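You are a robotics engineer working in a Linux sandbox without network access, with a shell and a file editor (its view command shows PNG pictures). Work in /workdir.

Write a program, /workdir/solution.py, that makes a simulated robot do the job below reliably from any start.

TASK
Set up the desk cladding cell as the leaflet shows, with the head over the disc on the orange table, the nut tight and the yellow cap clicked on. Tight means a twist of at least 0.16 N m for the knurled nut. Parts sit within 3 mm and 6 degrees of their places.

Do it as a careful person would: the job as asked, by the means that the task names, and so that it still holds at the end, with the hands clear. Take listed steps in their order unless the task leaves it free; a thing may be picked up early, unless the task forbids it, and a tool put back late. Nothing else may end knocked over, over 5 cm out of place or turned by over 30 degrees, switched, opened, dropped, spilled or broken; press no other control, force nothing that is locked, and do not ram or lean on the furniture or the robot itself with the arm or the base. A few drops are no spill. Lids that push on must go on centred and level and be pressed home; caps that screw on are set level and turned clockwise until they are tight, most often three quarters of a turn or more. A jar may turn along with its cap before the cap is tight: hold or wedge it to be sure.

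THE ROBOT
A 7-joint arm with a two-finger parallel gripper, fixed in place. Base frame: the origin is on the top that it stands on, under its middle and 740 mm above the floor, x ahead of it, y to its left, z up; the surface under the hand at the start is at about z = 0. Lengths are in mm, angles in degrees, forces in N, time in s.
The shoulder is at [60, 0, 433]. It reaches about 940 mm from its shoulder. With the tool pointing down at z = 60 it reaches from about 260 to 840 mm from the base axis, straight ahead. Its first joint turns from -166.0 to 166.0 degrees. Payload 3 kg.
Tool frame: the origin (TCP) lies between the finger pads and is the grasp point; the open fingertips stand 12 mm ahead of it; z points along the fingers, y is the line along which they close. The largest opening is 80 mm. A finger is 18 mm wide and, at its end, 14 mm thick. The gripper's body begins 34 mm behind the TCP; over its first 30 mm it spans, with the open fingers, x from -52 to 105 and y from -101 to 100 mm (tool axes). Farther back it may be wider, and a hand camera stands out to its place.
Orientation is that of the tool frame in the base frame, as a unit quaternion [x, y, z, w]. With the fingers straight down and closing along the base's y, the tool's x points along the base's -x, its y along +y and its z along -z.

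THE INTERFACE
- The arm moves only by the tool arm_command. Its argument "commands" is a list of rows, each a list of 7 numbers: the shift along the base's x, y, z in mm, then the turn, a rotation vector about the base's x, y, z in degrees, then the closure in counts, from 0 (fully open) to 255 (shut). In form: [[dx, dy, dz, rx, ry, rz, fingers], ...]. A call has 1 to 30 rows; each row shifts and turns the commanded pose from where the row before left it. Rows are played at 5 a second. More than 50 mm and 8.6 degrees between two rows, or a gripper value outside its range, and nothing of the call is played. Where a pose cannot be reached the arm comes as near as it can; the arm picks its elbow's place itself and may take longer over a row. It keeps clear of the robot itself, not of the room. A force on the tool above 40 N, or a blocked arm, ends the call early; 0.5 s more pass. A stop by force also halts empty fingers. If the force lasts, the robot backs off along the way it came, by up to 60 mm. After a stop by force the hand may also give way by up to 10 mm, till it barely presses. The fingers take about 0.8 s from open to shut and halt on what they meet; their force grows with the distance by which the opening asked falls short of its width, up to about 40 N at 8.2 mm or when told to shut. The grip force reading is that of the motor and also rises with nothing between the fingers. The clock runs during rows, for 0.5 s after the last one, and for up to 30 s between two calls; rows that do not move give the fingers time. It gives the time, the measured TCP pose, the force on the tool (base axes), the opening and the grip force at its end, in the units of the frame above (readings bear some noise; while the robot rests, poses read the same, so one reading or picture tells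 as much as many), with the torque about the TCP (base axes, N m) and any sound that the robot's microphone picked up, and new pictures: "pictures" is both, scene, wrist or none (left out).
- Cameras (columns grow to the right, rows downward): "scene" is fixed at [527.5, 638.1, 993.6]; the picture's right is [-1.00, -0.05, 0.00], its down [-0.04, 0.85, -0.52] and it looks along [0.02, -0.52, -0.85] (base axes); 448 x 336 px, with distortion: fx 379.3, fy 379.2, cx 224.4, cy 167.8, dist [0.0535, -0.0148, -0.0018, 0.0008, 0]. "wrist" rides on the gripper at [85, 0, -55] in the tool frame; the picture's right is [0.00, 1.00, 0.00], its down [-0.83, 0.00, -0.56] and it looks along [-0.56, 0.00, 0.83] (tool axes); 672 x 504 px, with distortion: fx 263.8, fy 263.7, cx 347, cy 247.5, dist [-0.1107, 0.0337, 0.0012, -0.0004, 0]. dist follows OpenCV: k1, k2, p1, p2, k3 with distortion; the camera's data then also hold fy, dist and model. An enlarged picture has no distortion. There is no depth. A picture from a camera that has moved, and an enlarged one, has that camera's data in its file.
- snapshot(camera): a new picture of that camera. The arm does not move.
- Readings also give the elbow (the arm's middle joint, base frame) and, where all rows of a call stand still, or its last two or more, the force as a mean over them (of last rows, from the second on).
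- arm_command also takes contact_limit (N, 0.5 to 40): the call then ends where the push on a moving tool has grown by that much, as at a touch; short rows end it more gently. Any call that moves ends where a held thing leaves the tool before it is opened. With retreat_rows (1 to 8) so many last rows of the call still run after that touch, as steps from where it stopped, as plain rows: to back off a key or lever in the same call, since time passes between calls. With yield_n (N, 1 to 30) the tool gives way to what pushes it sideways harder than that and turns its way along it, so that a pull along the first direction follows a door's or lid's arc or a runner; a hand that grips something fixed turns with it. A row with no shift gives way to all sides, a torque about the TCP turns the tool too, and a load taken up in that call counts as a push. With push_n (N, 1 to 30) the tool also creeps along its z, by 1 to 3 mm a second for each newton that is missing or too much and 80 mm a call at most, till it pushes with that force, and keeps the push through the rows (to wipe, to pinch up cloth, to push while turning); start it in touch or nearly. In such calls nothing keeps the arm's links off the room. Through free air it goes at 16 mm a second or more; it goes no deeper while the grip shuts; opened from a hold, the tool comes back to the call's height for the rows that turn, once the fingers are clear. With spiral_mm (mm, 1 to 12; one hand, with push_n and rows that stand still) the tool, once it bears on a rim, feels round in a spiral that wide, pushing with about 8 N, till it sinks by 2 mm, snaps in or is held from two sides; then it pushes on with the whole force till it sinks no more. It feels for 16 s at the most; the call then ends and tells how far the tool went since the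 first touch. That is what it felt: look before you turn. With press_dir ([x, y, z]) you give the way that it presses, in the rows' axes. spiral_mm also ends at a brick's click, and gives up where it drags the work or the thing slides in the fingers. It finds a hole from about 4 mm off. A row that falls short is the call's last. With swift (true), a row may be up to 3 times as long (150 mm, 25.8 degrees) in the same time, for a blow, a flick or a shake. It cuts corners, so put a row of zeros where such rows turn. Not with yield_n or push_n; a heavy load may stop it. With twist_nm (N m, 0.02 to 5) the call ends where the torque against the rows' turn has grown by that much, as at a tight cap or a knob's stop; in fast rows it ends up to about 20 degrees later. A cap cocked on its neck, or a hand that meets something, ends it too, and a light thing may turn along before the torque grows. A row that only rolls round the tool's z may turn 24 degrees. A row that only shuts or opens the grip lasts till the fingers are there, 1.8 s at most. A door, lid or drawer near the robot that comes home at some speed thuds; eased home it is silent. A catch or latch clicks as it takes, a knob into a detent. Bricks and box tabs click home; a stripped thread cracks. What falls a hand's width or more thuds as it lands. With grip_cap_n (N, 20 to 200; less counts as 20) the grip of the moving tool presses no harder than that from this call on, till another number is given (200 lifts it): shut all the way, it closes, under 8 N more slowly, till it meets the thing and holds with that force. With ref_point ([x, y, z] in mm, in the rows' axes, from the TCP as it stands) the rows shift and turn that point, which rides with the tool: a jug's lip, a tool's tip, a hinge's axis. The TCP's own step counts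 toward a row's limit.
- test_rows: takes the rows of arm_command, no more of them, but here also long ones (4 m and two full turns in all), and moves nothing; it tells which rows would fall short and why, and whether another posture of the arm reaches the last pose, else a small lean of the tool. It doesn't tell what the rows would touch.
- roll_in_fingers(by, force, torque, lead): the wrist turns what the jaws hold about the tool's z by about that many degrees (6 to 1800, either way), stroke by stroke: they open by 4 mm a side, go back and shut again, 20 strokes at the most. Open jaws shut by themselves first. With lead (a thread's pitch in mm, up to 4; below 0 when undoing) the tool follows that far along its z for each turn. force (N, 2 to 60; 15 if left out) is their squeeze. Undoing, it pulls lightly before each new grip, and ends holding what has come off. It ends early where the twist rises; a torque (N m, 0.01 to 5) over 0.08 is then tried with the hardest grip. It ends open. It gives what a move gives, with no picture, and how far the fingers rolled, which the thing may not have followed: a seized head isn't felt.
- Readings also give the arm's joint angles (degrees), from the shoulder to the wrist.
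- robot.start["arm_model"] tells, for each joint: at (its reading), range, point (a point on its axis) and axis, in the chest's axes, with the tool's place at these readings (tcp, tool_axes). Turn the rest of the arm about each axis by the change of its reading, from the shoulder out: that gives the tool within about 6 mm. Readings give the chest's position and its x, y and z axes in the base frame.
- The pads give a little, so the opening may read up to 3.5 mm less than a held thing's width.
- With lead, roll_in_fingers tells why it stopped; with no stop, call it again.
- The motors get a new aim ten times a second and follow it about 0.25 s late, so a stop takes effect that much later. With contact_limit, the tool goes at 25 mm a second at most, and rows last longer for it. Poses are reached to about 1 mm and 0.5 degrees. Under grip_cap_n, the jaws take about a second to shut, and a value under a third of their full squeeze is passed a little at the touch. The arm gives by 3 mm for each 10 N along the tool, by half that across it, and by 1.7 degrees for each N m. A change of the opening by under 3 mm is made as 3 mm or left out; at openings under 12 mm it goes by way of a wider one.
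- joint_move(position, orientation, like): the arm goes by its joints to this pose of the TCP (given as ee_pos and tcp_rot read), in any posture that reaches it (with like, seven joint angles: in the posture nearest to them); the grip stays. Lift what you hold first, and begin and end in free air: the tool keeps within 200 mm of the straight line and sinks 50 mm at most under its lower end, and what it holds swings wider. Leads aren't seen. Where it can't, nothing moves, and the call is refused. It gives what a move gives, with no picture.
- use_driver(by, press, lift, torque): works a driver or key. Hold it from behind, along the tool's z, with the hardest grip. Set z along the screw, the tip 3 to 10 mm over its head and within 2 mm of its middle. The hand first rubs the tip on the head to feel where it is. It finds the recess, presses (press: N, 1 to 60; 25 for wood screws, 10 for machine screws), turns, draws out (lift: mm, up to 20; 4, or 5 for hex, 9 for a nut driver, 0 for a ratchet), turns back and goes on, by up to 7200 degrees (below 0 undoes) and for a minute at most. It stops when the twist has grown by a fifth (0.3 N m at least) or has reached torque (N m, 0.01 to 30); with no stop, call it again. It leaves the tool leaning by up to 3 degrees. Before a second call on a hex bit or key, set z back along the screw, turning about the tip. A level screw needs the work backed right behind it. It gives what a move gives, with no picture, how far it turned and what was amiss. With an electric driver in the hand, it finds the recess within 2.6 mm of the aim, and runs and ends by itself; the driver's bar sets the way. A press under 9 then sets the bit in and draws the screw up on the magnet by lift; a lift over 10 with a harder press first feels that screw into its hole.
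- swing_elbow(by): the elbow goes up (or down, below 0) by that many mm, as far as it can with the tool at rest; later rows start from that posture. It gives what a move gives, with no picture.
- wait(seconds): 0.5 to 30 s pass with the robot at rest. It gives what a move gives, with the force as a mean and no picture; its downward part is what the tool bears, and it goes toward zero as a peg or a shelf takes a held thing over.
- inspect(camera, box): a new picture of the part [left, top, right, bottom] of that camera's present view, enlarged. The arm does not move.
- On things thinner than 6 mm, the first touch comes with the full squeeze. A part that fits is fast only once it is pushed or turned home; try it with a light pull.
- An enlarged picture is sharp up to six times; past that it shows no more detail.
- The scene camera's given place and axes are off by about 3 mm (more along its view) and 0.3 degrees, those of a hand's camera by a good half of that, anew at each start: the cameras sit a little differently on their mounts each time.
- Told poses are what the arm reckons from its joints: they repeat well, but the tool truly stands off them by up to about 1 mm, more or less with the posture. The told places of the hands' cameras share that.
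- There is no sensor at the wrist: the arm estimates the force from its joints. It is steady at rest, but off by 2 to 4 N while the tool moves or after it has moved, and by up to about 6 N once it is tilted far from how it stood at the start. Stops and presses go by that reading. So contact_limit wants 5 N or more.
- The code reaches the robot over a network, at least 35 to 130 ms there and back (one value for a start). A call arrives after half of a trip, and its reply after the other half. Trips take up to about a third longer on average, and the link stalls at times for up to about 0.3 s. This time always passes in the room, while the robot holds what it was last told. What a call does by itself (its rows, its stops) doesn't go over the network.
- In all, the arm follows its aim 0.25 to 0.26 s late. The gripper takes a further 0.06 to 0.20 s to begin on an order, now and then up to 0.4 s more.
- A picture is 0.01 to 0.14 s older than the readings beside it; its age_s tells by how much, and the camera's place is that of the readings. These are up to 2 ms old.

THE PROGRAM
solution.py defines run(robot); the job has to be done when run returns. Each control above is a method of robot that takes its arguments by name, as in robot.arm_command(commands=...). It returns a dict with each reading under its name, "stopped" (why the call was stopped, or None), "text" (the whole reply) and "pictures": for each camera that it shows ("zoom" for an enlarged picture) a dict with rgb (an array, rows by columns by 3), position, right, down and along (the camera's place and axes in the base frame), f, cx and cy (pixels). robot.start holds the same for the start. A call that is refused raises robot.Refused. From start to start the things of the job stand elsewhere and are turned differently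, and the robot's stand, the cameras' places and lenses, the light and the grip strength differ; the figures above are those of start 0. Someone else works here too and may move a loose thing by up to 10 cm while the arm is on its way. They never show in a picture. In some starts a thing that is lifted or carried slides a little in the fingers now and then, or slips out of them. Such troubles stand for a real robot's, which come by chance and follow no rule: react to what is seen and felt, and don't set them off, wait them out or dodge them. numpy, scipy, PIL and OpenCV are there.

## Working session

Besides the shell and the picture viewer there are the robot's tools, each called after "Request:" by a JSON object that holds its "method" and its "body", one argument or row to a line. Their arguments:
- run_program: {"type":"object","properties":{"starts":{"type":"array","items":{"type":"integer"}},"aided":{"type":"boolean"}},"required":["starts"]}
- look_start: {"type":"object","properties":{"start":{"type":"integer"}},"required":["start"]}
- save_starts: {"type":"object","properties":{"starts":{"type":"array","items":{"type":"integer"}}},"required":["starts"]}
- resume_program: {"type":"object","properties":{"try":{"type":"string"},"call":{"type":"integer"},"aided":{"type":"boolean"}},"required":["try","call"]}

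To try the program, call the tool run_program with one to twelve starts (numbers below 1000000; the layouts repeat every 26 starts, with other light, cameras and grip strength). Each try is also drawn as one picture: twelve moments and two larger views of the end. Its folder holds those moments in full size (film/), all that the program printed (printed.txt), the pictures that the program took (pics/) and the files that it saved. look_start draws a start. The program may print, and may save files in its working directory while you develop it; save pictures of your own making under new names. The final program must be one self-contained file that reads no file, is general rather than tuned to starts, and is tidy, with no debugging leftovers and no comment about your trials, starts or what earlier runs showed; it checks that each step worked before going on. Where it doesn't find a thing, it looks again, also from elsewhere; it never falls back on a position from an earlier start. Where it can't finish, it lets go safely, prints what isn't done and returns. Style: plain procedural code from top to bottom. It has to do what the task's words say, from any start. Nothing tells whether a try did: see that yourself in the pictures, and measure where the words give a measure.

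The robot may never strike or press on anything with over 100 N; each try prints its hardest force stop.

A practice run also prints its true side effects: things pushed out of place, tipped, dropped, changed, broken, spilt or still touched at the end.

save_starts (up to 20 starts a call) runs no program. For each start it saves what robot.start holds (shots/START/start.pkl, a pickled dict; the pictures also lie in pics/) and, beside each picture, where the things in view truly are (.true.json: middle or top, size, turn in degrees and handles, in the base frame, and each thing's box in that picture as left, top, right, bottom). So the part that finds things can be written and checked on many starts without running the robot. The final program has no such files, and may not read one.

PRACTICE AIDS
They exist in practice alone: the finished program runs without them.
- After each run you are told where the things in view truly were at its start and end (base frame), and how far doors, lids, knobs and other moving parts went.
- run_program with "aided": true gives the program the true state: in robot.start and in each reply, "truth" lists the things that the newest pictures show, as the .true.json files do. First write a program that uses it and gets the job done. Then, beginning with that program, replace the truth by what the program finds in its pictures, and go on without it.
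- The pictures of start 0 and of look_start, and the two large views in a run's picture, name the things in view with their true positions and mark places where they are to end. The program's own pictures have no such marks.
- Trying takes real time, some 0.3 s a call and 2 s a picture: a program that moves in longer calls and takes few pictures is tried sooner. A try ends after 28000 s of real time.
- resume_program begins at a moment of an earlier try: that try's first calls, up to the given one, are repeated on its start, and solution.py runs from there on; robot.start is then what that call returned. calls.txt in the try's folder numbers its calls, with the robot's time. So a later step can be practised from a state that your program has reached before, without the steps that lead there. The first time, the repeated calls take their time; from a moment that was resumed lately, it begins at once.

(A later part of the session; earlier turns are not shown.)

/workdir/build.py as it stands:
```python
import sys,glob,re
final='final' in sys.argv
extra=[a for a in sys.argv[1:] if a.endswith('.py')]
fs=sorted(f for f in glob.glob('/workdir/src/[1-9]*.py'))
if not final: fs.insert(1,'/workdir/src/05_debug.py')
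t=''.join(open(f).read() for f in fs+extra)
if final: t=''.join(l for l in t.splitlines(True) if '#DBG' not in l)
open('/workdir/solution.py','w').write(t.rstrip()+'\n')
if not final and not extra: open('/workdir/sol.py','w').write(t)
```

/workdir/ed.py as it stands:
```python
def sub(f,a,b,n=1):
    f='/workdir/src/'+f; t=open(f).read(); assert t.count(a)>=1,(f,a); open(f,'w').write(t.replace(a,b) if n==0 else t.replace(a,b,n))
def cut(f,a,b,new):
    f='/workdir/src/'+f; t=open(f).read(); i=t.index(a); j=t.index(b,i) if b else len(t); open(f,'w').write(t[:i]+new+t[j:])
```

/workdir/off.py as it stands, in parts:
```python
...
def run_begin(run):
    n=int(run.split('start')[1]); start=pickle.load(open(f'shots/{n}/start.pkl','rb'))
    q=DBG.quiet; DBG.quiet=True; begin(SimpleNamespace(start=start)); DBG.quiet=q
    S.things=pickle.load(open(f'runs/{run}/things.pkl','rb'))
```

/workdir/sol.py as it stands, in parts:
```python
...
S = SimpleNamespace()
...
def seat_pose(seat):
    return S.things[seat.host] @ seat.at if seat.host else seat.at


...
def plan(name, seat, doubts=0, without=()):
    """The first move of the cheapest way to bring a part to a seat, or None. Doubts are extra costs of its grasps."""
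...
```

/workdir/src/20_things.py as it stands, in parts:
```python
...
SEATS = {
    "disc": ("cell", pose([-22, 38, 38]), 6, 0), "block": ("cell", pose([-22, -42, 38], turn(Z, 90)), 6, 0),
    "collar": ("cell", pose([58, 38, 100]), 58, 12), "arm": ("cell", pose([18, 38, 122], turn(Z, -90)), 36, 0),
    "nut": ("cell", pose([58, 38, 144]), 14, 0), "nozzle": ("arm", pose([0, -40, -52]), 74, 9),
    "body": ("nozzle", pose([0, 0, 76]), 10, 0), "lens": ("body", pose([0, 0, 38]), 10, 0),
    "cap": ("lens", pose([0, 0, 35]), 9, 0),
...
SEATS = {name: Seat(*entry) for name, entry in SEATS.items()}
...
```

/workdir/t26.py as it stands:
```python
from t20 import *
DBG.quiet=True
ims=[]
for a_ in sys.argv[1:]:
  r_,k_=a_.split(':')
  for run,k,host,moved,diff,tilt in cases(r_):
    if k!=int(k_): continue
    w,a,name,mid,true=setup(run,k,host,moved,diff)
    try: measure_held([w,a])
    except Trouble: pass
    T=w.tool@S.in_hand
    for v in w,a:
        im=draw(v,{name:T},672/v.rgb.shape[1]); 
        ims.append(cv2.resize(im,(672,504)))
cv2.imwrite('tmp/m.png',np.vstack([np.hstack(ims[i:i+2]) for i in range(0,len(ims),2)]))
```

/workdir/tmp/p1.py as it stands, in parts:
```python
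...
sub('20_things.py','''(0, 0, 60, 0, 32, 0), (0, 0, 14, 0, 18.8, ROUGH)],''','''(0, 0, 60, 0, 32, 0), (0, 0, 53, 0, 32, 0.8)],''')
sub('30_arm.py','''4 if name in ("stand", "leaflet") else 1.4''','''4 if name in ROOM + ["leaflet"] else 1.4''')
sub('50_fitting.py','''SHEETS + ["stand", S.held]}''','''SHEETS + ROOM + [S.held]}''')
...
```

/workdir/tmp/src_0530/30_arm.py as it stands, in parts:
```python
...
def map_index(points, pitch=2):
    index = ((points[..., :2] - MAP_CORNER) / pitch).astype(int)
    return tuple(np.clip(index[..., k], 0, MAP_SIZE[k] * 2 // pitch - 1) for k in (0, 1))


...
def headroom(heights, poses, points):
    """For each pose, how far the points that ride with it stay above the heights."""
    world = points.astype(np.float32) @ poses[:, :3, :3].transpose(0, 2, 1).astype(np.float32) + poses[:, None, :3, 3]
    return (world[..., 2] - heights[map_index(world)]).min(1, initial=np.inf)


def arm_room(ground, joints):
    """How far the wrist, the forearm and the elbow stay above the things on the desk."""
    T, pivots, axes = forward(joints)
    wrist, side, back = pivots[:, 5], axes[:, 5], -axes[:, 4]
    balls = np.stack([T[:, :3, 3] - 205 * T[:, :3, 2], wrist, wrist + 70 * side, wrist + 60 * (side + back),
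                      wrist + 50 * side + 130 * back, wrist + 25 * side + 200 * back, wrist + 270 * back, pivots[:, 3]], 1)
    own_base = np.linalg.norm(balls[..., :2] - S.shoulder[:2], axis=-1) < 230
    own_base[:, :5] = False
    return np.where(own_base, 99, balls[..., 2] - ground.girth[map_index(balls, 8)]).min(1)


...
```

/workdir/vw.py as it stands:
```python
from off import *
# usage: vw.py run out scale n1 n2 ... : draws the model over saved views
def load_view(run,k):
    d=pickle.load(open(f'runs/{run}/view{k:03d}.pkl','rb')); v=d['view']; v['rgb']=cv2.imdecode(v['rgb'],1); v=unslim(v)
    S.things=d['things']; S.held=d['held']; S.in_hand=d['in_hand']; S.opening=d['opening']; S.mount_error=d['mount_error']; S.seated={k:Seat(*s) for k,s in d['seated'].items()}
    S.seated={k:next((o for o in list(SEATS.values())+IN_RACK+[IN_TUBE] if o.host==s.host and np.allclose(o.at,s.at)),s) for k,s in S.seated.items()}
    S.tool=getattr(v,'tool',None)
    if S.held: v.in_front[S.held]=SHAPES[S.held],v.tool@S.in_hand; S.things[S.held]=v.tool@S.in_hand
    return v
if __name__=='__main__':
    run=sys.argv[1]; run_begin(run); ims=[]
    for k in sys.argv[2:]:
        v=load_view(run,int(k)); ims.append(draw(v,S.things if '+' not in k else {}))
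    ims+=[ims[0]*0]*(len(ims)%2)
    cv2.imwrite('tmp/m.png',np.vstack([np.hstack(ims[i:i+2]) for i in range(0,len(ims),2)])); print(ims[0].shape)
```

Request:
{"method": "run_program", "body": {
  "starts": [2,3,6,9,10,11,13,14],
  "aided": true
}}

```text
start 2: the program ran to its end; ended at 852 s after 439 calls; force stops 1, the hardest at 40 N; side effects: none; picture: runs/021_start2/film.png
truly, at the start (base frame, mm): workpiece disc middle [402.0, -166.0, 9.0], turned -6.0 degrees; small die block middle [574.0, -287.0, 12.0], turned 97.0 degrees; height collar middle [693.0, -389.0, 11.0], turned -151.0 degrees; head arm middle [692.0, -130.0, 11.0], turned 156.0 degrees; powder nozzle middle [498.0, -250.0, 43.0], turned 4.0 degrees; head body middle [565.0, -487.0, 24.0], turned -104.0 degrees; lens barrel middle [437.0, -319.0, 22.0], turned -7.0 degrees; green screen panel middle [-33.0, -325.0, 69.0], turned -90.0 degrees; green screen panel middle [-89.0, -325.0, 69.0], turned -90.0 degrees; green screen panel middle [23.0, -325.0, 69.0], turned -90.0 degrees; gold spatter guard middle [79.0, -325.0, 32.0], turned -90.0 degrees; knurled nut middle [648.0, -251.0, 8.0], turned 144.0 degrees; yellow dust cap middle [550.0, -158.0, 8.0], turned 143.0 degrees
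truly, at the end (base frame, mm): workpiece disc middle [289.0, -288.0, 47.0], turned 8.0 degrees; small die block middle [208.0, -288.0, 50.0], turned -180.0 degrees; height collar middle [288.0, -369.0, 111.0], turned -153.0 degrees; head arm middle [288.0, -328.0, 132.0], turned 180.0 degrees; powder nozzle middle [289.0, -289.0, 111.0], turned 36.0 degrees; head body middle [289.0, -288.0, 168.0], turned -77.0 degrees; lens barrel middle [289.0, -288.0, 204.0], turned 26.0 degrees; green screen panel middle [251.0, -408.0, 71.0], turned 180.0 degrees; green screen panel middle [145.0, -310.0, 71.0], turned -90.0 degrees; green screen panel middle [355.0, -310.0, 71.0], turned -90.0 degrees; gold spatter guard middle [249.0, -212.0, 34.0], turned 180.0 degrees; knurled nut middle [288.0, -368.0, 152.0], turned -57.0 degrees; yellow dust cap middle [289.0, -287.0, 226.0], turned 163.0 degrees
The cell is set up.

start 3: the program ran to its end; ended at 879 s after 448 calls; force stops 0; side effects: none; picture: runs/021_start3/film.png
truly, at the start (base frame, mm): workpiece disc middle [555.0, -174.0, 9.0], turned -176.0 degrees; small die block middle [667.0, -84.0, 12.0], turned -57.0 degrees; height collar middle [731.0, -162.0, 11.0], turned -32.0 degrees; head arm middle [428.0, -120.0, 11.0], turned -93.0 degrees; powder nozzle middle [539.0, -283.0, 43.0], turned -115.0 degrees; head body middle [328.0, -430.0, 24.0], turned 70.0 degrees; lens barrel middle [867.0, -267.0, 22.0], turned -162.0 degrees; green screen panel middle [117.0, -275.0, 69.0], turned -90.0 degrees; green screen panel middle [61.0, -275.0, 69.0], turned -90.0 degrees; green screen panel middle [173.0, -275.0, 69.0], turned -90.0 degrees; gold spatter guard middle [229.0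, -275.0, 32.0], turned -90.0 degrees; knurled nut middle [717.0, -251.0, 8.0], turned -90.0 degrees; yellow dust cap middle [653.0, -233.0, 8.0], turned 71.0 degrees
truly, at the end (base frame, mm): workpiece disc middle [438.0, -239.0, 47.0], turned 83.0 degrees; small die block middle [358.0, -238.0, 50.0], turned 180.0 degrees; height collar middle [438.0, -318.0, 111.0], turned -105.0 degrees; head arm middle [438.0, -278.0, 132.0], turned 180.0 degrees; powder nozzle middle [439.0, -239.0, 111.0], turned 64.0 degrees; head body middle [439.0, -238.0, 168.0], turned 90.0 degrees; lens barrel middle [440.0, -237.0, 204.0], turned -12.0 degrees; green screen panel middle [399.0, -358.0, 71.0], turned 180.0 degrees; green screen panel middle [295.0, -259.0, 71.0], turned -90.0 degrees; green screen panel middle [505.0, -260.0, 71.0], turned -90.0 degrees; gold spatter guard middle [401.0, -163.0, 34.0], turned 180.0 degrees; knurled nut middle [438.0, -318.0, 152.0], turned 165.0 degrees; yellow dust cap middle [440.0, -237.0, 226.0], turned 79.0 degrees
The cell is set up.

start 6: the program did not end by itself; ended at 606 s after 305 calls; force stops 0; side effects: none; picture: runs/021_start6/film.png
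truly, at the start (base frame, mm): workpiece disc middle [670.0, 390.0, 9.0], turned -69.0 degrees; small die block middle [747.0, 307.0, 12.0], turned -121.0 degrees; height collar middle [330.0, 83.0, 11.0], turned -53.0 degrees; head arm middle [664.0, -21.0, 11.0], turned 144.0 degrees; powder nozzle middle [537.0, 261.0, 43.0], turned 109.0 degrees; head body middle [554.0, -137.0, 24.0], turned -102.0 degrees; lens barrel middle [620.0, 155.0, 22.0], turned 166.0 degrees; green screen panel middle [313.0, -147.0, 69.0], turned -45.0 degrees; green screen panel middle [273.0, -187.0, 69.0], turned -45.0 degrees; green screen panel middle [352.0, -107.0, 69.0], turned -45.0 degrees; gold spatter guard middle [392.0, -68.0, 32.0], turned -45.0 degrees; knurled nut middle [572.0, 194.0, 8.0], turned 10.0 degrees; yellow dust cap middle [713.0, 249.0, 8.0], turned -38.0 degrees
truly, at the end (base frame, mm): workpiece disc middle [514.0, 107.0, 47.0], turned -101.0 degrees; small die block middle [456.0, 50.0, 50.0], turned -135.0 degrees; height collar middle [570.0, 49.0, 111.0], turned -42.0 degrees; head arm middle [542.0, 78.0, 132.0], turned -136.0 degrees; powder nozzle middle [515.0, 106.0, 111.0], turned 61.0 degrees; head body middle [514.0, 107.0, 168.0], turned -44.0 degrees; lens barrel middle [514.0, 108.0, 204.0], turned 151.0 degrees; green screen panel middle [313.0, -147.0, 69.0], turned -45.0 degrees; green screen panel middle [273.0, -187.0, 69.0], turned -45.0 degrees; green screen panel middle [352.0, -107.0, 69.0], turned -45.0 degrees; gold spatter guard middle [392.0, -68.0, 32.0], turned -45.0 degrees; knurled nut middle [570.0, 50.0, 152.0], turned 92.0 degrees; yellow dust cap middle [514.0, 108.0, 226.0], turned -30.0 degrees

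start 9: the program ran to its end; ended at 1091 s after 552 calls; force stops 0; side effects: none; picture: runs/021_start9/film.png
truly, at the start (base frame, mm): workpiece disc middle [247.0, 453.0, 9.0], turned -1.0 degrees; small die block middle [71.0, 638.0, 12.0], turned 1.0 degrees; height collar middle [414.0, 254.0, 11.0], turned -125.0 degrees; head arm middle [300.0, 765.0, 11.0], turned 132.0 degrees; powder nozzle middle [146.0, 407.0, 43.0], turned -18.0 degrees; head body middle [426.0, 547.0, 24.0], turned 28.0 degrees; lens barrel middle [141.0, 642.0, 22.0], turned -53.0 degrees; green screen panel middle [275.0, 17.0, 69.0], turned 0.0 degrees; green screen panel middle [275.0, -39.0, 69.0], turned 0.0 degrees; green screen panel middle [275.0, 73.0, 69.0], turned 0.0 degrees; gold spatter guard middle [275.0, 129.0, 32.0], turned 0.0 degrees; knurled nut middle [196.0, 571.0, 8.0], turned -72.0 degrees; yellow dust cap middle [107.0, 401.0, 8.0], turned -48.0 degrees
truly, at the end (base frame, mm): workpiece disc middle [238.0, 338.0, 47.0], turned -75.0 degrees; small die block middle [238.0, 258.0, 50.0], turned -90.0 degrees; height collar middle [317.0, 338.0, 111.0], turned -72.0 degrees; head arm middle [278.0, 338.0, 132.0], turned -90.0 degrees; powder nozzle middle [239.0, 338.0, 111.0], turned 74.0 degrees; head body middle [238.0, 338.0, 168.0], turned 130.0 degrees; lens barrel middle [237.0, 338.0, 204.0], turned -53.0 degrees; green screen panel middle [358.0, 301.0, 71.0], turned -90.0 degrees; green screen panel middle [259.0, 195.0, 71.0], turned 0.0 degrees; green screen panel middle [260.0, 405.0, 71.0], turned -180.0 degrees; gold spatter guard middle [162.0, 301.0, 34.0], turned -90.0 degrees; knurled nut middle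 [318.0, 338.0, 152.0], turned -73.0 degrees; yellow dust cap middle [237.0, 338.0, 226.0], turned 32.0 degrees
The cell is set up.

start 10: the program ran to its end; ended at 889 s after 443 calls; force stops 0; side effects: none; picture: runs/021_start10/film.png
truly, at the start (base frame, mm): workpiece disc middle [396.0, 471.0, 9.0], turned -131.0 degrees; small die block middle [568.0, 486.0, 12.0], turned -95.0 degrees; height collar middle [142.0, 379.0, 11.0], turned 36.0 degrees; head arm middle [266.0, 313.0, 11.0], turned 69.0 degrees; powder nozzle middle [392.0, 180.0, 43.0], turned -88.0 degrees; head body middle [68.0, 337.0, 24.0], turned 100.0 degrees; lens barrel middle [478.0, 142.0, 22.0], turned -113.0 degrees; green screen panel middle [833.0, 325.0, 69.0], turned 90.0 degrees; green screen panel middle [889.0, 325.0, 69.0], turned 90.0 degrees; green screen panel middle [777.0, 325.0, 69.0], turned 90.0 degrees; gold spatter guard middle [721.0, 325.0, 32.0], turned 90.0 degrees; knurled nut middle [389.0, 76.0, 8.0], turned 69.0 degrees; yellow dust cap middle [253.0, 234.0, 8.0], turned -37.0 degrees
truly, at the end (base frame, mm): workpiece disc middle [512.0, 288.0, 47.0], turned 124.0 degrees; small die block middle [592.0, 288.0, 50.0], turned 179.0 degrees; height collar middle [512.0, 368.0, 111.0], turned -11.0 degrees; head arm middle [512.0, 328.0, 132.0], turned 0.0 degrees; powder nozzle middle [512.0, 289.0, 111.0], turned -75.0 degrees; head body middle [511.0, 288.0, 168.0], turned 50.0 degrees; lens barrel middle [511.0, 287.0, 204.0], turned -143.0 degrees; green screen panel middle [551.0, 408.0, 71.0], turned -180.0 degrees; green screen panel middle [655.0, 310.0, 71.0], turned 90.0 degrees; green screen panel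 middle [445.0, 309.0, 71.0], turned -90.0 degrees; gold spatter guard middle [550.0, 212.0, 34.0], turned -180.0 degrees; knurled nut middle [512.0, 368.0, 152.0], turned -110.0 degrees; yellow dust cap middle [511.0, 286.0, 226.0], turned -102.0 degrees
The cell is set up.

start 11: the program ran to its end; ended at 964 s after 546 calls; force stops 1, the hardest at 40 N; side effects: none; picture: runs/021_start11/film.png
truly, at the start (base frame, mm): workpiece disc middle [750.0, 309.0, 9.0], turned -146.0 degrees; small die block middle [420.0, 329.0, 12.0], turned -114.0 degrees; height collar middle [553.0, -98.0, 11.0], turned 15.0 degrees; head arm middle [628.0, 151.0, 11.0], turned -28.0 degrees; powder nozzle middle [738.0, 51.0, 43.0], turned -19.0 degrees; head body middle [528.0, 92.0, 24.0], turned -33.0 degrees; lens barrel middle [778.0, 181.0, 22.0], turned -77.0 degrees; green screen panel middle [207.0, -253.0, 69.0], turned -45.0 degrees; green screen panel middle [167.0, -293.0, 69.0], turned -45.0 degrees; green screen panel middle [246.0, -213.0, 69.0], turned -45.0 degrees; gold spatter guard middle [286.0, -174.0, 32.0], turned -45.0 degrees; knurled nut middle [548.0, 174.0, 8.0], turned 14.0 degrees; yellow dust cap middle [432.0, 251.0, 8.0], turned -21.0 degrees
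truly, at the end (base frame, mm): workpiece disc middle [407.0, 0.0, 47.0], turned 111.0 degrees; small die block middle [351.0, -57.0, 50.0], turned 45.0 degrees; height collar middle [464.0, -56.0, 111.0], turned 45.0 degrees; head arm middle [436.0, -28.0, 132.0], turned -135.0 degrees; powder nozzle middle [408.0, 0.0, 111.0], turned -20.0 degrees; head body middle [407.0, 1.0, 168.0], turned -24.0 degrees; lens barrel middle [407.0, 2.0, 204.0], turned 89.0 degrees; green screen panel middle [466.0, -111.0, 71.0], turned -135.0 degrees; green screen panel middle [321.0, -116.0, 71.0], turned -45.0 degrees; green screen panel middle [471.0, 32.0, 71.0], turned -45.0 degrees; gold spatter guard middle [326.0, 27.0, 34.0], turned -135.0 degrees; knurled nut middle [464.0, -56.0, 152.0], turned -33.0 degrees; yellow dust cap middle [406.0, 2.0, 226.0], turned 61.0 degrees
The cell is set up.

start 13: the program ran to its end; ended at 1113 s after 514 calls; force stops 0; side effects: none; picture: runs/021_start13/film.png
truly, at the start (base frame, mm): workpiece disc middle [168.0, 755.0, 9.0], turned -117.0 degrees; small die block middle [458.0, 407.0, 12.0], turned -14.0 degrees; height collar middle [152.0, 492.0, 11.0], turned -75.0 degrees; head arm middle [325.0, 646.0, 11.0], turned 14.0 degrees; powder nozzle middle [470.0, 502.0, 43.0], turned -16.0 degrees; head body middle [245.0, 574.0, 24.0], turned 95.0 degrees; lens barrel middle [313.0, 503.0, 22.0], turned 74.0 degrees; green screen panel middle [325.0, 67.0, 69.0], turned 0.0 degrees; green screen panel middle [325.0, 11.0, 69.0], turned 0.0 degrees; green screen panel middle [325.0, 123.0, 69.0], turned 0.0 degrees; gold spatter guard middle [325.0, 179.0, 32.0], turned 0.0 degrees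; knurled nut middle [329.0, 779.0, 8.0], turned 178.0 degrees; yellow dust cap middle [403.0, 722.0, 8.0], turned 88.0 degrees
truly, at the end (base frame, mm): workpiece disc middle [289.0, 388.0, 47.0], turned -57.0 degrees; small die block middle [288.0, 308.0, 50.0], turned 90.0 degrees; height collar middle [368.0, 389.0, 111.0], turned 12.0 degrees; head arm middle [328.0, 388.0, 132.0], turned -90.0 degrees; powder nozzle middle [289.0, 389.0, 111.0], turned -76.0 degrees; head body middle [288.0, 389.0, 168.0], turned 99.0 degrees; lens barrel middle [288.0, 389.0, 204.0], turned 42.0 degrees; green screen panel middle [405.0, 350.0, 71.0], turned -90.0 degrees; green screen panel middle [309.0, 245.0, 71.0], turned 0.0 degrees; green screen panel middle [309.0, 455.0, 71.0], turned 0.0 degrees; gold spatter guard middle [212.0, 350.0, 34.0], turned -90.0 degrees; knurled nut middle [368.0, 388.0, 152.0], turned -86.0 degrees; yellow dust cap middle [287.0, 389.0, 226.0], turned -146.0 degrees
The cell is set up.

start 14: the program did not end by itself; ended at 603 s after 308 calls; force stops 2, the hardest at 40 N; side effects: none; picture: runs/021_start14/film.png
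truly, at the start (base frame, mm): workpiece disc middle [582.0, 191.0, 9.0], turned -104.0 degrees; small die block middle [509.0, -122.0, 12.0], turned -32.0 degrees; height collar middle [672.0, 285.0, 11.0], turned 124.0 degrees; head arm middle [788.0, 280.0, 11.0], turned -41.0 degrees; powder nozzle middle [556.0, 330.0, 43.0], turned -89.0 degrees; head body middle [607.0, 394.0, 24.0], turned 173.0 degrees; lens barrel middle [840.0, 235.0, 22.0], turned 119.0 degrees; green screen panel middle [242.0, -218.0, 69.0], turned -45.0 degrees; green screen panel middle [202.0, -257.0, 69.0], turned -45.0 degrees; green screen panel middle [281.0, -178.0, 69.0], turned -45.0 degrees; gold spatter guard middle [321.0, -138.0, 32.0], turned -45.0 degrees; knurled nut middle [396.0, 217.0, 8.0], turned -65.0 degrees; yellow dust cap middle [573.0, 100.0, 8.0], turned 95.0 degrees
truly, at the end (base frame, mm): workpiece disc middle [443.0, 36.0, 47.0], turned -87.0 degrees; small die block middle [386.0, -21.0, 50.0], turned 45.0 degrees; height collar middle [499.0, -21.0, 111.0], turned -130.0 degrees; head arm middle [471.0, 8.0, 132.0], turned -136.0 degrees; powder nozzle middle [444.0, 36.0, 111.0], turned 3.0 degrees; head body middle [443.0, 37.0, 168.0], turned 145.0 degrees; lens barrel middle [443.0, 37.0, 204.0], turned -77.0 degrees; green screen panel middle [242.0, -218.0, 69.0], turned -45.0 degrees; green screen panel middle [202.0, -257.0, 69.0], turned -45.0 degrees; green screen panel middle [507.0, 69.0, 71.0], turned -45.0 degrees; gold spatter guard middle [321.0, -138.0, 32.0], turned -45.0 degrees; knurled nut middle [499.0, -21.0, 152.0], turned -88.0 degrees; yellow dust cap middle [443.0, 38.0, 226.0], turned -16.0 degrees; leaflet middle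 [854.0, -23.0, 133.0], turned -130.0 degrees
```

```bash
cd /workdir; for r in 6 14; do tail -5 runs/021_start$r/printed.txt; tail -3 runs/021_start$r/calls.txt | cut -c1-250; tail -4 runs/021_start$r/log.txt | cut -c1-250; done; python3 lg.py 021 'TROUBLE|phantom|push|stopped: (?!the twist)|refused'
```

```text
303 602.7 s arm_command
304 603.9 s arm_command
305 605.6 s arm_command
[603s 954r]    . [513.9, 107.9, 233.1] F [2.4, 1.7, 3.8] op 18.2 38.3 q [  12    7    1  144    0   28 -181]
[604s 956r]    . [513.9, 107.9, 233.1] F [3.3, 1.7, 1.9] op 30.2 0.1 q [  12    7    1  144    0   28 -181]
[606s 957r]    . [513.9, 108.7, 293.3] F [2.2, 0.6, 0.9] op 30.2 0.0 q [  12   -1    1  143    0   37 -181]
[606s 957r] seated cap 0.0 0.0 TRUE-EST [0.4 0.  1. ] tilt 1/0.0
306 602.4 s joint_move
307 602.5 s inspect
308 602.6 s inspect
[602s 906r] host plate share 0.54 moved [0.77 1.09 0.25] [ 0.03 -0.01  0.04]
[602s 907r] register plate 0.6 [ 0.05 -0.58  0.51] [0.6, 0.48, 0.55]
[602s 913r] at seat panel 1 plate [0.37, 0.66, 0.67, 0.66] [-0.67  2.52 -0.39] [-1.87  0.37 -0.29]
[602s 913r] seated panel 1 2.64 1.93 TRUE-EST [-0.2 -1.9  1. ] tilt 2/1.9
== 021_start10
== 021_start11
131 TROUBLE the block does not sit right
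506 TROUBLE the lens is not where it was
643 TROUBLE the panel 1 does not sit right
898 refused 3 [-33. -11. -2. 166. -81. -12. -37.] [-15. -36. 3. 165. -127. -22. -98.]
898 refused 2 [-33. -11. -2. 166. -81. -12. -37.] [-24. -23. 0. 165. -104. -17. -67.]
911 refused 3 [11. 14. -34. 164. -100. -19. -146.] [19. 18. -40. 169. -82. -17. -164.]
912 refused 2 [14. 16. -36. 166. -94. -18. -152.] [19. 18. -40. 169. -82. -17. -164.]
913 refused 1 [13. 16. -35. 168. -87. -16. -160.] [19. 18. -40. 169. -82. -17. -164.]
914 refused 0 [13. 16. -36. 169. -84. -16. -163.] [19. 18. -40. 169. -82. -17. -164.]
915 refused 3 [15. 17. -37. 170. -80. -15. -167.] [34. 26. -47. 168. -75. -19. -162.]
915 refused 2 [15. 17. -37. 170. -80. -15. -167.] [25. 21. -42. 169. -77. -17. -164.]
915 refused 1 [15. 17. -37. 170. -80. -15. -167.] [20. 19. -40. 170. -78. -16. -166.]
915 refused 0 [15. 17. -37. 170. -80. -15. -167.] [18. 18. -38. 170. -79. -16. -166.]
916 refused 0 [16. 17. -37. 170. -78. -15. -167.] [20. 19. -40. 170. -78. -16. -166.]
917 refused 1 [17. 18. -37. 170. -77. -15. -167.] [25. 21. -42. 169. -77. -17. -164.]
918 refused 0 [21. 20. -40. 170. -77. -16. -166.] [25. 21. -42. 169. -77. -17. -164.]
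919 refused 2 [23. 21. -41. 170. -74. -17. -168.] [34. 26. -47. 168. -75. -19. -162.]
919 refused 1 [23. 21. -41. 170. -74. -17. -168.] [29. 23. -44. 169. -74. -18. -165.]
919 refused 0 [23. 21. -41. 170. -74. -17. -168.] [26. 22. -42. 170. -74. -17. -166.]
920 refused 0 [23. 21. -40. 170. -74. -16. -167.] [29. 23. -44. 169. -74. -18. -165.]
920 refused 1 [27. 22. -42. 170. -71. -17. -169.] [34. 26. -47. 168. -75. -19. -162.]
920 refused 0 [27. 22. -42. 170. -71. -17. -169.] [30. 24. -44. 169. -73. -18. -166.]
921 refused 0 [29. 23. -43. 170. -69. -17. -170.] [34. 26. -47. 168. -75. -19. -162.]
== 021_start13
256 . [181.7 687.1 45.6] stopped: the held thing left the tool
256 TROUBLE the nut slipped in the fingers
574 TROUBLE there is no way to take the cap
625 TROUBLE there is no way to take the cap
663 TROUBLE there is no way to take the cap
701 push cap [381.08 722.18 16.79] [275.08 722.18 16.79] bare [180. 100. 270. 0.16 -7.47 0.13 78. 3.61] [0.07 0.]
821 TROUBLE the panel 1 has slid in the fingers
== 021_start14
== 021_start2
== 021_start3
168 TROUBLE the arm is not where it was
== 021_start6
== 021_start9
589 TROUBLE the panel 1 does not sit right
810 TROUBLE the panel 3 does not go in
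854 TROUBLE the panel 3 does not go in
907 TROUBLE the panel 3 does not sit right
1023 TROUBLE the guard has slid in the fingers
```

```bash
cd /workdir && free -m; cat /sys/fs/cgroup/memory.max /sys/fs/cgroup/memory.events /sys/fs/cgroup/memory.peak 2>/dev/null; dmesg 2>/dev/null | tail -5; ls -la runs/021_start6 | grep -v view; cat > t31.py <<'E'
from vw import *
import tracemalloc,resource
run='021_start6'; run_begin(run); k=max(int(f[-7:-4]) for f in glob.glob(f'runs/{run}/view*.pkl')); load_view(run,k); S.held=None
S.things['cap']=seat_pose(SEATS['cap']); S.seated['cap']=SEATS['cap']
tracemalloc.start(); t=time.time()
plan('panel 1',SEATS['panel 1']); print(tracemalloc.get_traced_memory()[1]/1e6,time.time()-t,resource.getrusage(0).ru_maxrss/1e3)
E
python3 t31.py
```

```text
               total        used        free      shared  buff/cache   available
Mem:            3984         377        3290          13         544        3607
Swap:              0           0           0
total 31548
drwxr-xr-x  4 agent agent    4096 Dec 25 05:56 .
drwxr-xr-x 60 agent agent    4096 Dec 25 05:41 ..
-rw-r--r--  1 agent agent    6737 Jan  1  1970 calls.txt
drwxr-xr-x  2 agent agent    4096 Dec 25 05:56 film
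-rw-r--r--  1 agent agent 1239958 Jan  1  1970 film.png
-rw-r--r--  1 agent agent   53130 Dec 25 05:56 log.txt
drwxr-xr-x  2 agent agent   12288 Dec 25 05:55 pics
-rw-r--r--  1 agent agent       0 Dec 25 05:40 printed.txt
-rw-r--r--  1 agent agent   85263 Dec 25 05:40 solution.py
-rw-r--r--  1 agent agent    3481 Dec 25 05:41 things.pkl
[0s 17r] plan panel 1 to plate final cost 2.54 0.38 0.0 grip [-40.   0. 121.] leans [0, 0] askew [0, 0] drop 0.0
1149.958662 17.179136276245117 1219.66
```

```bash
cd /workdir && python3 - <<'E'
from ed import *
cut('30_arm.py','''    world = points.astype(np.float32) @''','def arm_room','''    points, poses, gaps = points.astype(np.float32), poses.astype(np.float32), []
    for some in np.array_split(poses, 1 + len(poses) // 30):
        world = points @ some[:, :3, :3].transpose(0, 2, 1) + some[:, None, :3, 3]
        gaps.append((world[..., 2] - heights[map_index(world)]).min(1))
    return np.concatenate(gaps)


''')
E
python3 build.py; python3 t31.py; python3 - <<'E'
import cProfile,pstats,sys
sys.argv=['x']
src=open('/workdir/t31.py').read().replace('tracemalloc.start();','')
cProfile.run(src,'/tmp/p'); pstats.Stats('/tmp/p').sort_stats('cumtime').print_stats(12)
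E
```

```text
[0s 13r] plan panel 1 to plate final cost 2.54 0.38 0.0 grip [-40.   0. 121.] leans [0, 0] askew [0, 0] drop 0.0
81.869258 12.679754734039307 188.82Traceback (most recent call last):
  File "<stdin>", line 4, in <module>
    return _pyprofile._Utils(Profile).run(statement, filename, sort)
           ~~~~~~~~~~~~~~~~~~~~~~~~~~~~~~^^^^^^^^^^^^^^^^^^^^^^^^^^^
    prof.run(statement)
    ~~~~~~~~^^^^^^^^^^^
    return self.runctx(cmd, dict, dict)
           ~~~~~~~~~~~^^^^^^^^^^^^^^^^^
    exec(cmd, globals, locals)
    ~~~~^^^^^^^^^^^^^^^^^^^^^^
  File "<string>", line 5
    t=time.time()
IndentationError: unexpected indent
```

```bash
cd /workdir && python3 lg.py 021_start9 'plan|held|seat|short|TROUBLE|corner|host' 540:1100 | cut -c1-175
```

```text
== 021_start9
563 host plate share 0.61 moved [0.35 0.83 0.22] [-0.05 0.04 0.11]
563 held panel 1 share 0.66 4 moved [0.22 -0.29 0.68] [0.08 -0.11 0.05] first 0.66 0.79 TRUE-EST [-0.1 -0.8 0.5] tilt 0/0.2
568 host plate share 0.61 moved [-0.15 -0.13 -0.01] [-0.06 0.04 -0.01]
568 held panel 1 share 0.77 4 moved [0.09 0.28 -0.02] [-0.32 0.2 -0.15] first 0.77 0.87 TRUE-EST [-0.7 0. 0.] tilt 0/0.3
573 corner [-39.7 5.1 -41.4 4.6 3.7 4.1]
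582 short [-0.1 -0.26 -1.03] [0.7 -1.6 0.9]
589 host plate share 0.55 moved [-0.14 -0.1 -0.09] [-0.05 0.02 -0.]
589 at seat panel 1 plate [0.59 0.68 0.67 0.59] [0.49 -3.25 -1.07] [2.86 -0.14 -0.02]
589 seated panel 1 3.46 2.87 TRUE-EST [-0.8 -0.2 1.3] tilt 3/2.9
589 TROUBLE the panel 1 does not sit right
593 plan panel 1 to plate final cost 2.25 0.49 0.0 grip [-30. 0. 121.] leans [2 0] askew [-2 0] drop 0.0
614 host plate share 0.56 moved [-0.09 -0.05 0.03] [-0.03 0.14 0.05]
614 held panel 1 share 0.54 4 moved [0.44 -0.37 -0.5] [0.2 -0.24 -0.09] first 0.54 0.92 TRUE-EST [-1. -0.2 0.9] tilt 0/0.2
619 host plate share 0.59 moved [-0.15 -0.27 0.02] [-0.03 0.2 -0.01]
619 held panel 1 share 0.59 4 moved [-0.61 0.2 -0.34] [-0.2 0.15 -0.03] first 0.59 0.92 TRUE-EST [0.2 -0.1 0.7] tilt 0/0.1
625 corner [5.1 -35.3 4.6 -34.0 4.1 -15.3]
634 short [0.19 1.32 -0.59] [1. 0. 2.7]
639 host plate share 0.5 moved [-0.4 -0.05 -0.35] [-0.1 0.12 -0.12]
639 at seat panel 1 plate [0.69 0.69 0.69 0.67] [-0.32 -0.54 -1.57] [-0.01 -0.2 -0.05]
639 seated panel 1 1.69 0.2 TRUE-EST [0.5 0.4 2.1] tilt 0/0.2
639 plan panel 2 to plate final cost 4.62 1.58 1.85 grip [-30. 0. 107.] leans [20 20] askew [0 0] drop 0.0
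680 host plate share 0.61 moved [-0.3 -0.25 -0.5] [0.05 0.23 0.1]
680 held panel 2 share 0.54 4 moved [1.92 0.15 0.35] [0.04 0.09 -0.23] first 0.54 0.9 TRUE-EST [0.1 1.2 1.4] tilt 0/0.3
685 host plate share 0.59 moved [0.18 -0.32 0.3] [0.09 0.13 -0.02]
685 held panel 2 share 0.62 4 moved [-0.8 -0.09 -0.24] [-0.12 -0.1 0.05] first 0.62 0.9 TRUE-EST [0.1 0.8 0.2] tilt 0/0.3
691 corner [5.1 5.1 4.6 4.6 4.1 4.1]
700 short [0.47 0.12 0.21] [1.7 -0.2 -0.2]
707 host plate share 0.58 moved [-0.15 0.73 0.29] [0.06 0. 0.03]
707 at seat panel 2 plate [0.77 0.77 0.77 0.77] [0.94 0.25 -0.19] [-0.02 -0.14 0.12]
707 seated panel 2 1.0 0.19 TRUE-EST [0.6 -0.2 0.6] tilt 0/0.1
707 plan guard to rack final cost 2.72 1.14 1.57 grip [0. 0. 34.] leans [20 20] askew [0 0] drop 0.0
736 host rack share 0.63 moved [-0.61 0.63 -0.03] [-0.05 -0.11 -0.]
736 held guard share 0.68 4 moved [0.03 -0.29 0.42] [0.26 -0.07 -0.1] first 0.68 0.69 TRUE-EST [-0.4 0.5 0.5] tilt 0/0.3
740 host rack share 0.64 moved [-0.13 0.06 0.26] [0.01 -0.12 -0.]
740 held guard share 0.67 4 moved [0.05 -0.02 0.15] [0.19 -0.03 0.08] first 0.67 0.94 TRUE-EST [0.3 0.8 0.3] tilt 0/0.2
744 corner [5.1 5.1 4.6 4.6 4.1 4.1]
753 short [0.16 -0.72 -0.14] [2.3 -0.9 0.]
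760 host rack share 0.52 moved [0.22 0.79 -0.39] [-0.15 -0.03 0.04]
760 at seat guard rack [0.8 0.66 0.68 0.69] [-0.31 -0.78 -0.96] [-0.04 0.02 0.08]
760 seated guard 1.28 0.09 TRUE-EST [0.6 0.2 1.] tilt 0/0.0
760 plan panel 3 to plate final cost 3.13 1.55 1.18 grip [-10. 0. 107.] leans [30 30] askew [0 0] drop 0.0
793 host plate share 0.5 moved [0.26 0.48 -1.18] [0.05 0.24 0.23]
793 held panel 3 share 0.78 4 moved [2.17 -0.02 1.92] [-0.28 -0.13 -0.01] first 0.78 0.83 TRUE-EST [-0.6 0.2 2.7] tilt 0/0.2
797 host plate share 0.48 moved [0.13 -0.13 0.16] [0.04 0.15 0.03]
797 held panel 3 share 0.77 4 moved [0.19 0.05 0.33] [-0.09 -0.12 0.05] first 0.77 0.83 TRUE-EST [-1.4 0.4 3.4] tilt 0/0.3
802 corner [5.1 5.1 4.6 4.6 4.1 4.1]
810 short [0.06 0.3 13.74] [2.4 -1.3 0.5]
810 TROUBLE the panel 3 does not go in
812 plan panel 3 to plate final cost 4.14 0.0 3.74 grip [-8.67 0.27 110.16] leans [30 30] askew [0 0] drop 0.0
837 host plate share 0.66 moved [0.17 -1.35 0.68] [0.13 0.12 -0.33]
837 held panel 3 share 0.8 4 moved [-0.77 0.09 -1.51] [-0.08 0.43 -0.] first 0.8 0.81 TRUE-EST [-1.3 -0.1 1.4] tilt 1/0.5
841 host plate share 0.63 moved [-0.15 -0.02 -0.06] [0.17 0.07 -0.09]
841 held panel 3 share 0.76 4 moved [-0.5 -0.02 -0.56] [-0.01 -0.06 0.11] first 0.76 0.77 TRUE-EST [-0.4 -0.3 1.4] tilt 0/0.2
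846 corner [5.1 5.1 4.6 4.6 4.1 4.1]
854 short [2.93 0.18 13.17] [1. -2.1 1.4]
854 TROUBLE the panel 3 does not go in
856 plan panel 3 to plate final cost 6.69 0.0 6.29 grip [-9.04 0.28 107.68] leans [30 30] askew [0 0] drop 0.0
880 host plate share 0.62 moved [0.14 0.13 -0.16] [0.18 0.02 0.01]
880 held panel 3 share 0.8 4 moved [0.43 0.02 0.22] [-0.03 0.4 -0.04] first 0.8 0.81 TRUE-EST [-1.2 -0.2 1.1] tilt 1/0.4
884 host plate share 0.63 moved [-0.13 0.08 0.18] [0.18 0. -0.06]
884 held panel 3 share 0.79 4 moved [-0.04 -0.07 -0.2] [0.06 -0.05 0.04] first 0.79 0.8 TRUE-EST [-0.4 0.2 0.9] tilt 0/0.2
889 corner [5.1 5.1 4.6 4.6 4.1 4.1]
898 short [0.39 -0.21 -0.15] [0.9 -1.7 0.8]
907 host plate share 0.57 moved [-0.23 -0.44 0.38] [-0.07 -0. 0.11]
907 at seat panel 3 plate [0.6 0.8 0.8 0.79] [0.2 -4.82 -1.73] [3.26 -0.01 0.09]
907 seated panel 3 5.13 3.26 TRUE-EST [0.2 0.7 2.3] tilt 4/3.3
907 TROUBLE the panel 3 does not sit right
912 plan panel 3 to plate final cost 2.68 1.54 1.14 grip [0. 0. 107.] leans [20 20] askew [2 0] drop 0.0
939 host plate share 0.56 moved [0.03 -0.4 0.23] [0.13 0.05 0.02]
939 held panel 3 share 0.66 4 moved [-0.46 -0.3 -1.48] [0.18 -0.01 -0.06] first 0.66 0.82 TRUE-EST [-1.2 0.4 1.] tilt 0/0.4
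944 host plate share 0.58 moved [-0.01 0.22 -0.04] [0.2 -0.07 -0.01]
944 held panel 3 share 0.65 4 moved [0.34 -0.09 -0.68] [0.02 0.03 0.03] first 0.65 0.78 TRUE-EST [-0.4 0.6 0.4] tilt 0/0.4
950 corner [5.1 5.1 4.6 4.6 4.1 4.1]
959 short [0.65 -0.15 -0.29] [3.7 0.1 1.5]
965 host plate share 0.57 moved [0.35 0.86 0.09] [-0.01 -0.04 0.09]
965 at seat panel 3 plate [0.77 0.77 0.76 0.75] [-0.21 -1.08 -1.84] [-0.33 0.18 -0.24]
965 seated panel 3 2.14 0.45 TRUE-EST [-0.8 0.3 2.1] tilt 0/0.4
965 plan guard to plate final cost 5.52 2.38 1.97 grip [20. 0. 43.] leans [0 0] askew [0 0] drop 0.0
1018 host plate share 0.63 moved [0.21 0.16 -0.55] [-0.01 -0.14 -0.08]
1018 held guard share 0.59 4 moved [-0.04 -0.34 -0.26] [0.48 -0.23 0.09] first 0.59 0.6 TRUE-EST [0.2 0.4 0.5] tilt 0/0.5
1023 host plate share 0.61 moved [0.16 -0.11 -0.12] [0.06 -0.18 0.02]
1023 held guard share 0.67 4 moved [3.6 -0.21 -3.85] [0.06 1.9 -0.22] first 0.61 0.73 TRUE-EST [0.1 -3.9 -3.7] tilt 1/2.0
1023 TROUBLE the guard has slid in the fingers
1028 plan guard to plate final cost 6.66 0.0 5.5 grip [23.78 0.36 40.15] leans [2 2] askew [-1 -1] drop 6.31
1055 host plate share 0.51 moved [0.61 -0.3 -0.89] [-0.43 -0.36 0.02]
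1055 held guard share 0.56 4 moved [-0.06 -0.07 0.25] [0.13 -0.01 0.11] first 0.56 0.52 TRUE-EST [0.4 -3.3 -3.2] tilt 2/0.2
1060 host plate share 0.48 moved [0.1 -0.23 -0.44] [-0.33 -0.33 -0.01]
1060 held guard share 0.62 4 moved [0.57 0.03 -0.03] [-0.1 -0.17 -0.11] first 0.62 0.77 TRUE-EST [1. -4.3 -3.5] tilt 2/0.3
1065 corner [-69.8 4.9 -57.2 4.4 -44.6 3.9]
1072 short [-0.53 3.59 2.66] [-2.8 0.7 -2.9]
1083 host plate share 0.5 moved [-0.66 0.33 1.78] [0.09 0.09 0.12]
1083 at seat guard plate [0.7 0.68 0.69 0.65] [0.98 -0.65 0.1] [0.3 -0.2 -0.03]
1083 seated guard 1.18 0.36 TRUE-EST [-0.4 -0.4 -0.1] tilt 0/0.4
```

```bash
cd /workdir && python3 lg.py 021_start9 . -v 798:811 | cut -c1-175;  python3 lg.py 021_start9 . -v 846:855 | cut -c1-175; python3 lg.py 021_start9 'view|register' 1017:1061; python3 lg.py 021_start11 'held|part|seat|short|TROUBLE|host|truth|view|the tool went' 108:135 | cut -c1-175
```

```text
== 021_start9
801 . [270.3 196.8 144.2] F [1.6 -1.6 -0.1] op 3.7 35.0 q [24 11 12 158 25 38 -167]
802 . [269.2 196.3 140.6] F [1.3 -1.3 0.2] op 3.7 35.3 q [24 12 12 158 25 37 -168]
802 . [270.2 195.7 138.4] F [1.5 -1.6 0.8] op 3.7 35.0 q [24 12 12 158 25 37 -168]
802 steer [-0.48 0.65 -0.22] [-0.05 -0.71 0.]
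802 corner [5.1 5.1 4.6 4.6 4.1 4.1]
803 . [275.4 196.0 144.8] F [0.7 -1.3 -0.9] op 3.7 35.0 q [22 14 11 154 24 44 -168]
805 . [275.4 196.8 138.8] F [1.9 -2.2 -1.3] op 3.7 35.2 q [22 15 12 154 24 43 -168] stopped in row 6: TOUCH
807 . [280.2 196.8 138.8] F [1.1 -1.3 -0.7] op 3.7 34.8 q [22 15 11 153 23 44 -168] stopped in row 6: TOUCH
809 . [269.9 196.9 134.4] F [2.2 -1.1 -1.5] op 3.7 35.2 q [23 14 13 158 25 36 -168]
810 . [270.0 196.8 133.4] F [2.4 -1.3 0.5] op 3.7 34.9 q [23 14 13 157 25 36 -168] stopped in row 2: TOUCH
810 short [0.06 0.3 13.74] [2.4 -1.3 0.5]
810 TROUBLE the panel 3 does not go in
== 021_start9
846 . [271.1 195.1 138.4] F [1.3 0.1 -0.2] op 3.7 34.9 q [23 13 13 157 24 38 -167]
846 . [271.1 195.5 136.2] F [0.6 0.2 0.8] op 3.7 34.8 q [23 13 13 157 24 37 -167]
846 steer [-0.23 0.1 0.06] [0.35 0.82 0.]
846 corner [5.1 5.1 4.6 4.6 4.1 4.1]
848 . [276.7 195.2 142.5] F [1.1 -0.4 -1.1] op 3.7 35.0 q [21 14 12 154 23 44 -168]
849 . [276.1 196.2 139.2] F [1.5 0.0 0.4] op 3.7 35.4 q [21 15 12 154 23 44 -168] stopped in row 4: TOUCH
851 . [283.7 195.9 138.9] F [0.8 -1.2 -0.9] op 3.7 34.7 q [21 16 12 153 22 44 -168]
853 . [272.4 196.2 134.8] F [1.7 -1.8 -0.3] op 3.7 34.8 q [22 14 13 157 24 37 -168]
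854 . [273.1 195.3 131.0] F [1.0 -2.1 1.4] op 3.7 35.0 q [22 14 13 157 24 36 -168] stopped in row 5: TOUCH
854 short [2.93 0.18 13.17] [1. -2.1 1.4]
854 TROUBLE the panel 3 does not go in
== 021_start9
1018 view 139
1018 view 140
1018 register plate 0.46 [0.36 -0.37 -0.58] [0.46 0.4 0.41]
1023 view 141
1023 view 142
1023 register plate 0.54 [0.25 -0.46 0.22] [0.54 0.36 0.44]
1055 view 143
1055 view 144
1055 register plate 0.5 [0.63 -0.7 -0.48] [0.5 0.4 0.43]
1060 view 145
1060 view 146
1060 register plate 0.53 [0.64 -0.82 -0.83] [0.53 0.42 0.43]
== 021_start11
111 truth small die block [482.0 97.0 175.0] yaw 142.0 tilt 8
114 truth small die block [390.0 -82.0 241.0] yaw 33.0 tilt 11
115 truth small die block [374.0 -94.0 199.0] yaw 36.0 tilt 11
116 truth small die block [353.0 -85.0 145.0] yaw 38.0 tilt 6
117 truth small die block [351.0 -56.0 107.0] yaw 45.0 tilt 1
117 view 31
117 view 32
117 host cell share 0.76 moved [0.11 -0.55 -0.31] [-0.05 -0.1 -0.12]
117 held block share 0.73 1 moved [-0.72 -0.06 0.05] [-0.02 -0.69 -0.01] first 0.73 0.67 TRUE-EST [-0.6 0.7 0.8] tilt 1/0.9
120 truth small die block [350.0 -56.0 68.0] yaw 45.0 tilt 0
120 view 33
120 view 34
120 host cell share 0.79 moved [0.03 0.03 -0.11] [-0.05 -0.11 0.01]
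120 held block share 0.73 1 moved [-0.03 -0.04 0.04] [-0.06 -0.14 -0.01] first 0.73 0.68 TRUE-EST [-0.8 0.8 0.7] tilt 0/0.3
121 truth small die block [351.0 -56.0 65.0] yaw 45.0 tilt 0
122 truth small die block [350.0 -55.0 61.0] yaw 45.0 tilt 0
123 truth small die block [349.0 -56.0 59.0] yaw 45.0 tilt 0
124 truth small die block [350.0 -56.0 56.0] yaw 45.0 tilt 1
124 short [-0.08 0.09 5.31] [1.9 -1.6 -1.2]
127 . [351.0 -56.1 60.4] the tool went since the first touch: [0.4 0.1 -2.2] stopped in row 5: the force on the tool passed its limit at 40 N (the readings are from after the 
127 truth small die block [350.0 -56.0 54.0] yaw 45.0 tilt 6
127 short [0.21 -0.01 2.] [-2.3 -0.2 -5.]
131 view 35
131 part block share 0.75 0.76 moved [0.4 0.22 2.03] [3.8 3.83 -0.12]
131 seated block 2.08 5.4 TRUE-EST [-0.3 0.4 1.3] tilt 6/5.4
131 TROUBLE the block does not sit right
```

```bash
cd /workdir && python3 lg.py 021_start11 'part|TROUBLE|truth|found|view' 495:530 | cut -c1-175;  python3 lg.py 021_start3 'part|TROUBLE|truth|found|view|plan' 150:195 | cut -c1-175; python3 t26.py 021_start9:141 021_start9:145
```

```text
== 021_start11
498 view 76
498 part body share 0.76 0.77 moved [-0.15 0.23 -1.18] [-0.66 -1.03 0.08]
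506 truth lens barrel [741.0 223.0 22.0] yaw -75.0 tilt 0
506 view 77
506 part lens share 0.0 0.0 moved [0. 0. 0.] [0. 0. 0.]
506 TROUBLE the lens is not where it was
510 view 78
512 view 79
514 view 80
514 found lens [741.5 222.86 21.9] 0 0.66 94.55 guess 0.66 TRUE-EST [-0.5 0.1 0.1] tilt 0/0.1
524 view 81
524 part lens share 0.78 0.79 moved [-0.58 0.15 -0.27] [0.34 -0.05 0.01]
526 view 82
526 part lens share 0.79 0.79 moved [0. -0.08 -0.04] [-0.19 -0.05 -0.]
== 021_start3
151 truth height collar [438.0 -317.0 118.0] yaw -105.0 tilt 2
153 truth height collar [439.0 -318.0 111.0] yaw -105.0 tilt 0
155 view 40
155 part collar share 0.82 0.84 moved [0.43 -0.61 -0.9] [-0.1 -0.11 -0.02]
155 plan arm to None stopover cost 9.13 0.13 0.0 grip [0. -57.9 13.] leans [0 0] askew [0 0] drop 0.0
165 view 41
165 part arm share 0.87 0.88 moved [0.53 0.39 -0.07] [-0.24 -0.12 0.14]
168 truth head arm [519.0 -99.0 11.0] yaw -91.0 tilt 0
168 view 42
168 part arm share 0.26 0.27 moved [-1.53 -3.4 6.93] [-3.52 3.55 -2.13]
168 TROUBLE the arm is not where it was
173 view 43
176 view 44
178 view 45
178 found arm [518.87 -98.98 10.91] 0 0.79 194.44 guess 0.89 TRUE-EST [0.1 -0. 0.1] tilt 0/0.3
178 plan arm to cell final cost 0.01 0.01 0.0 grip [0. 10. 13.] leans [0 0] askew [0 0] drop 0.0
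184 view 46
184 part arm share 0.82 0.84 moved [0.16 0.09 -0.63] [0.13 -0.1 0.07]
186 view 47
186 part arm share 0.8 0.79 moved [0.01 -0.13 0.31] [-0.05 -0.01 -0.]
191 truth head arm [519.0 -99.0 51.0] yaw -91.0 tilt 0
194 truth head arm [438.0 -277.0 220.0] yaw -180.0 tilt 0
194 view 48
194 view 49
```

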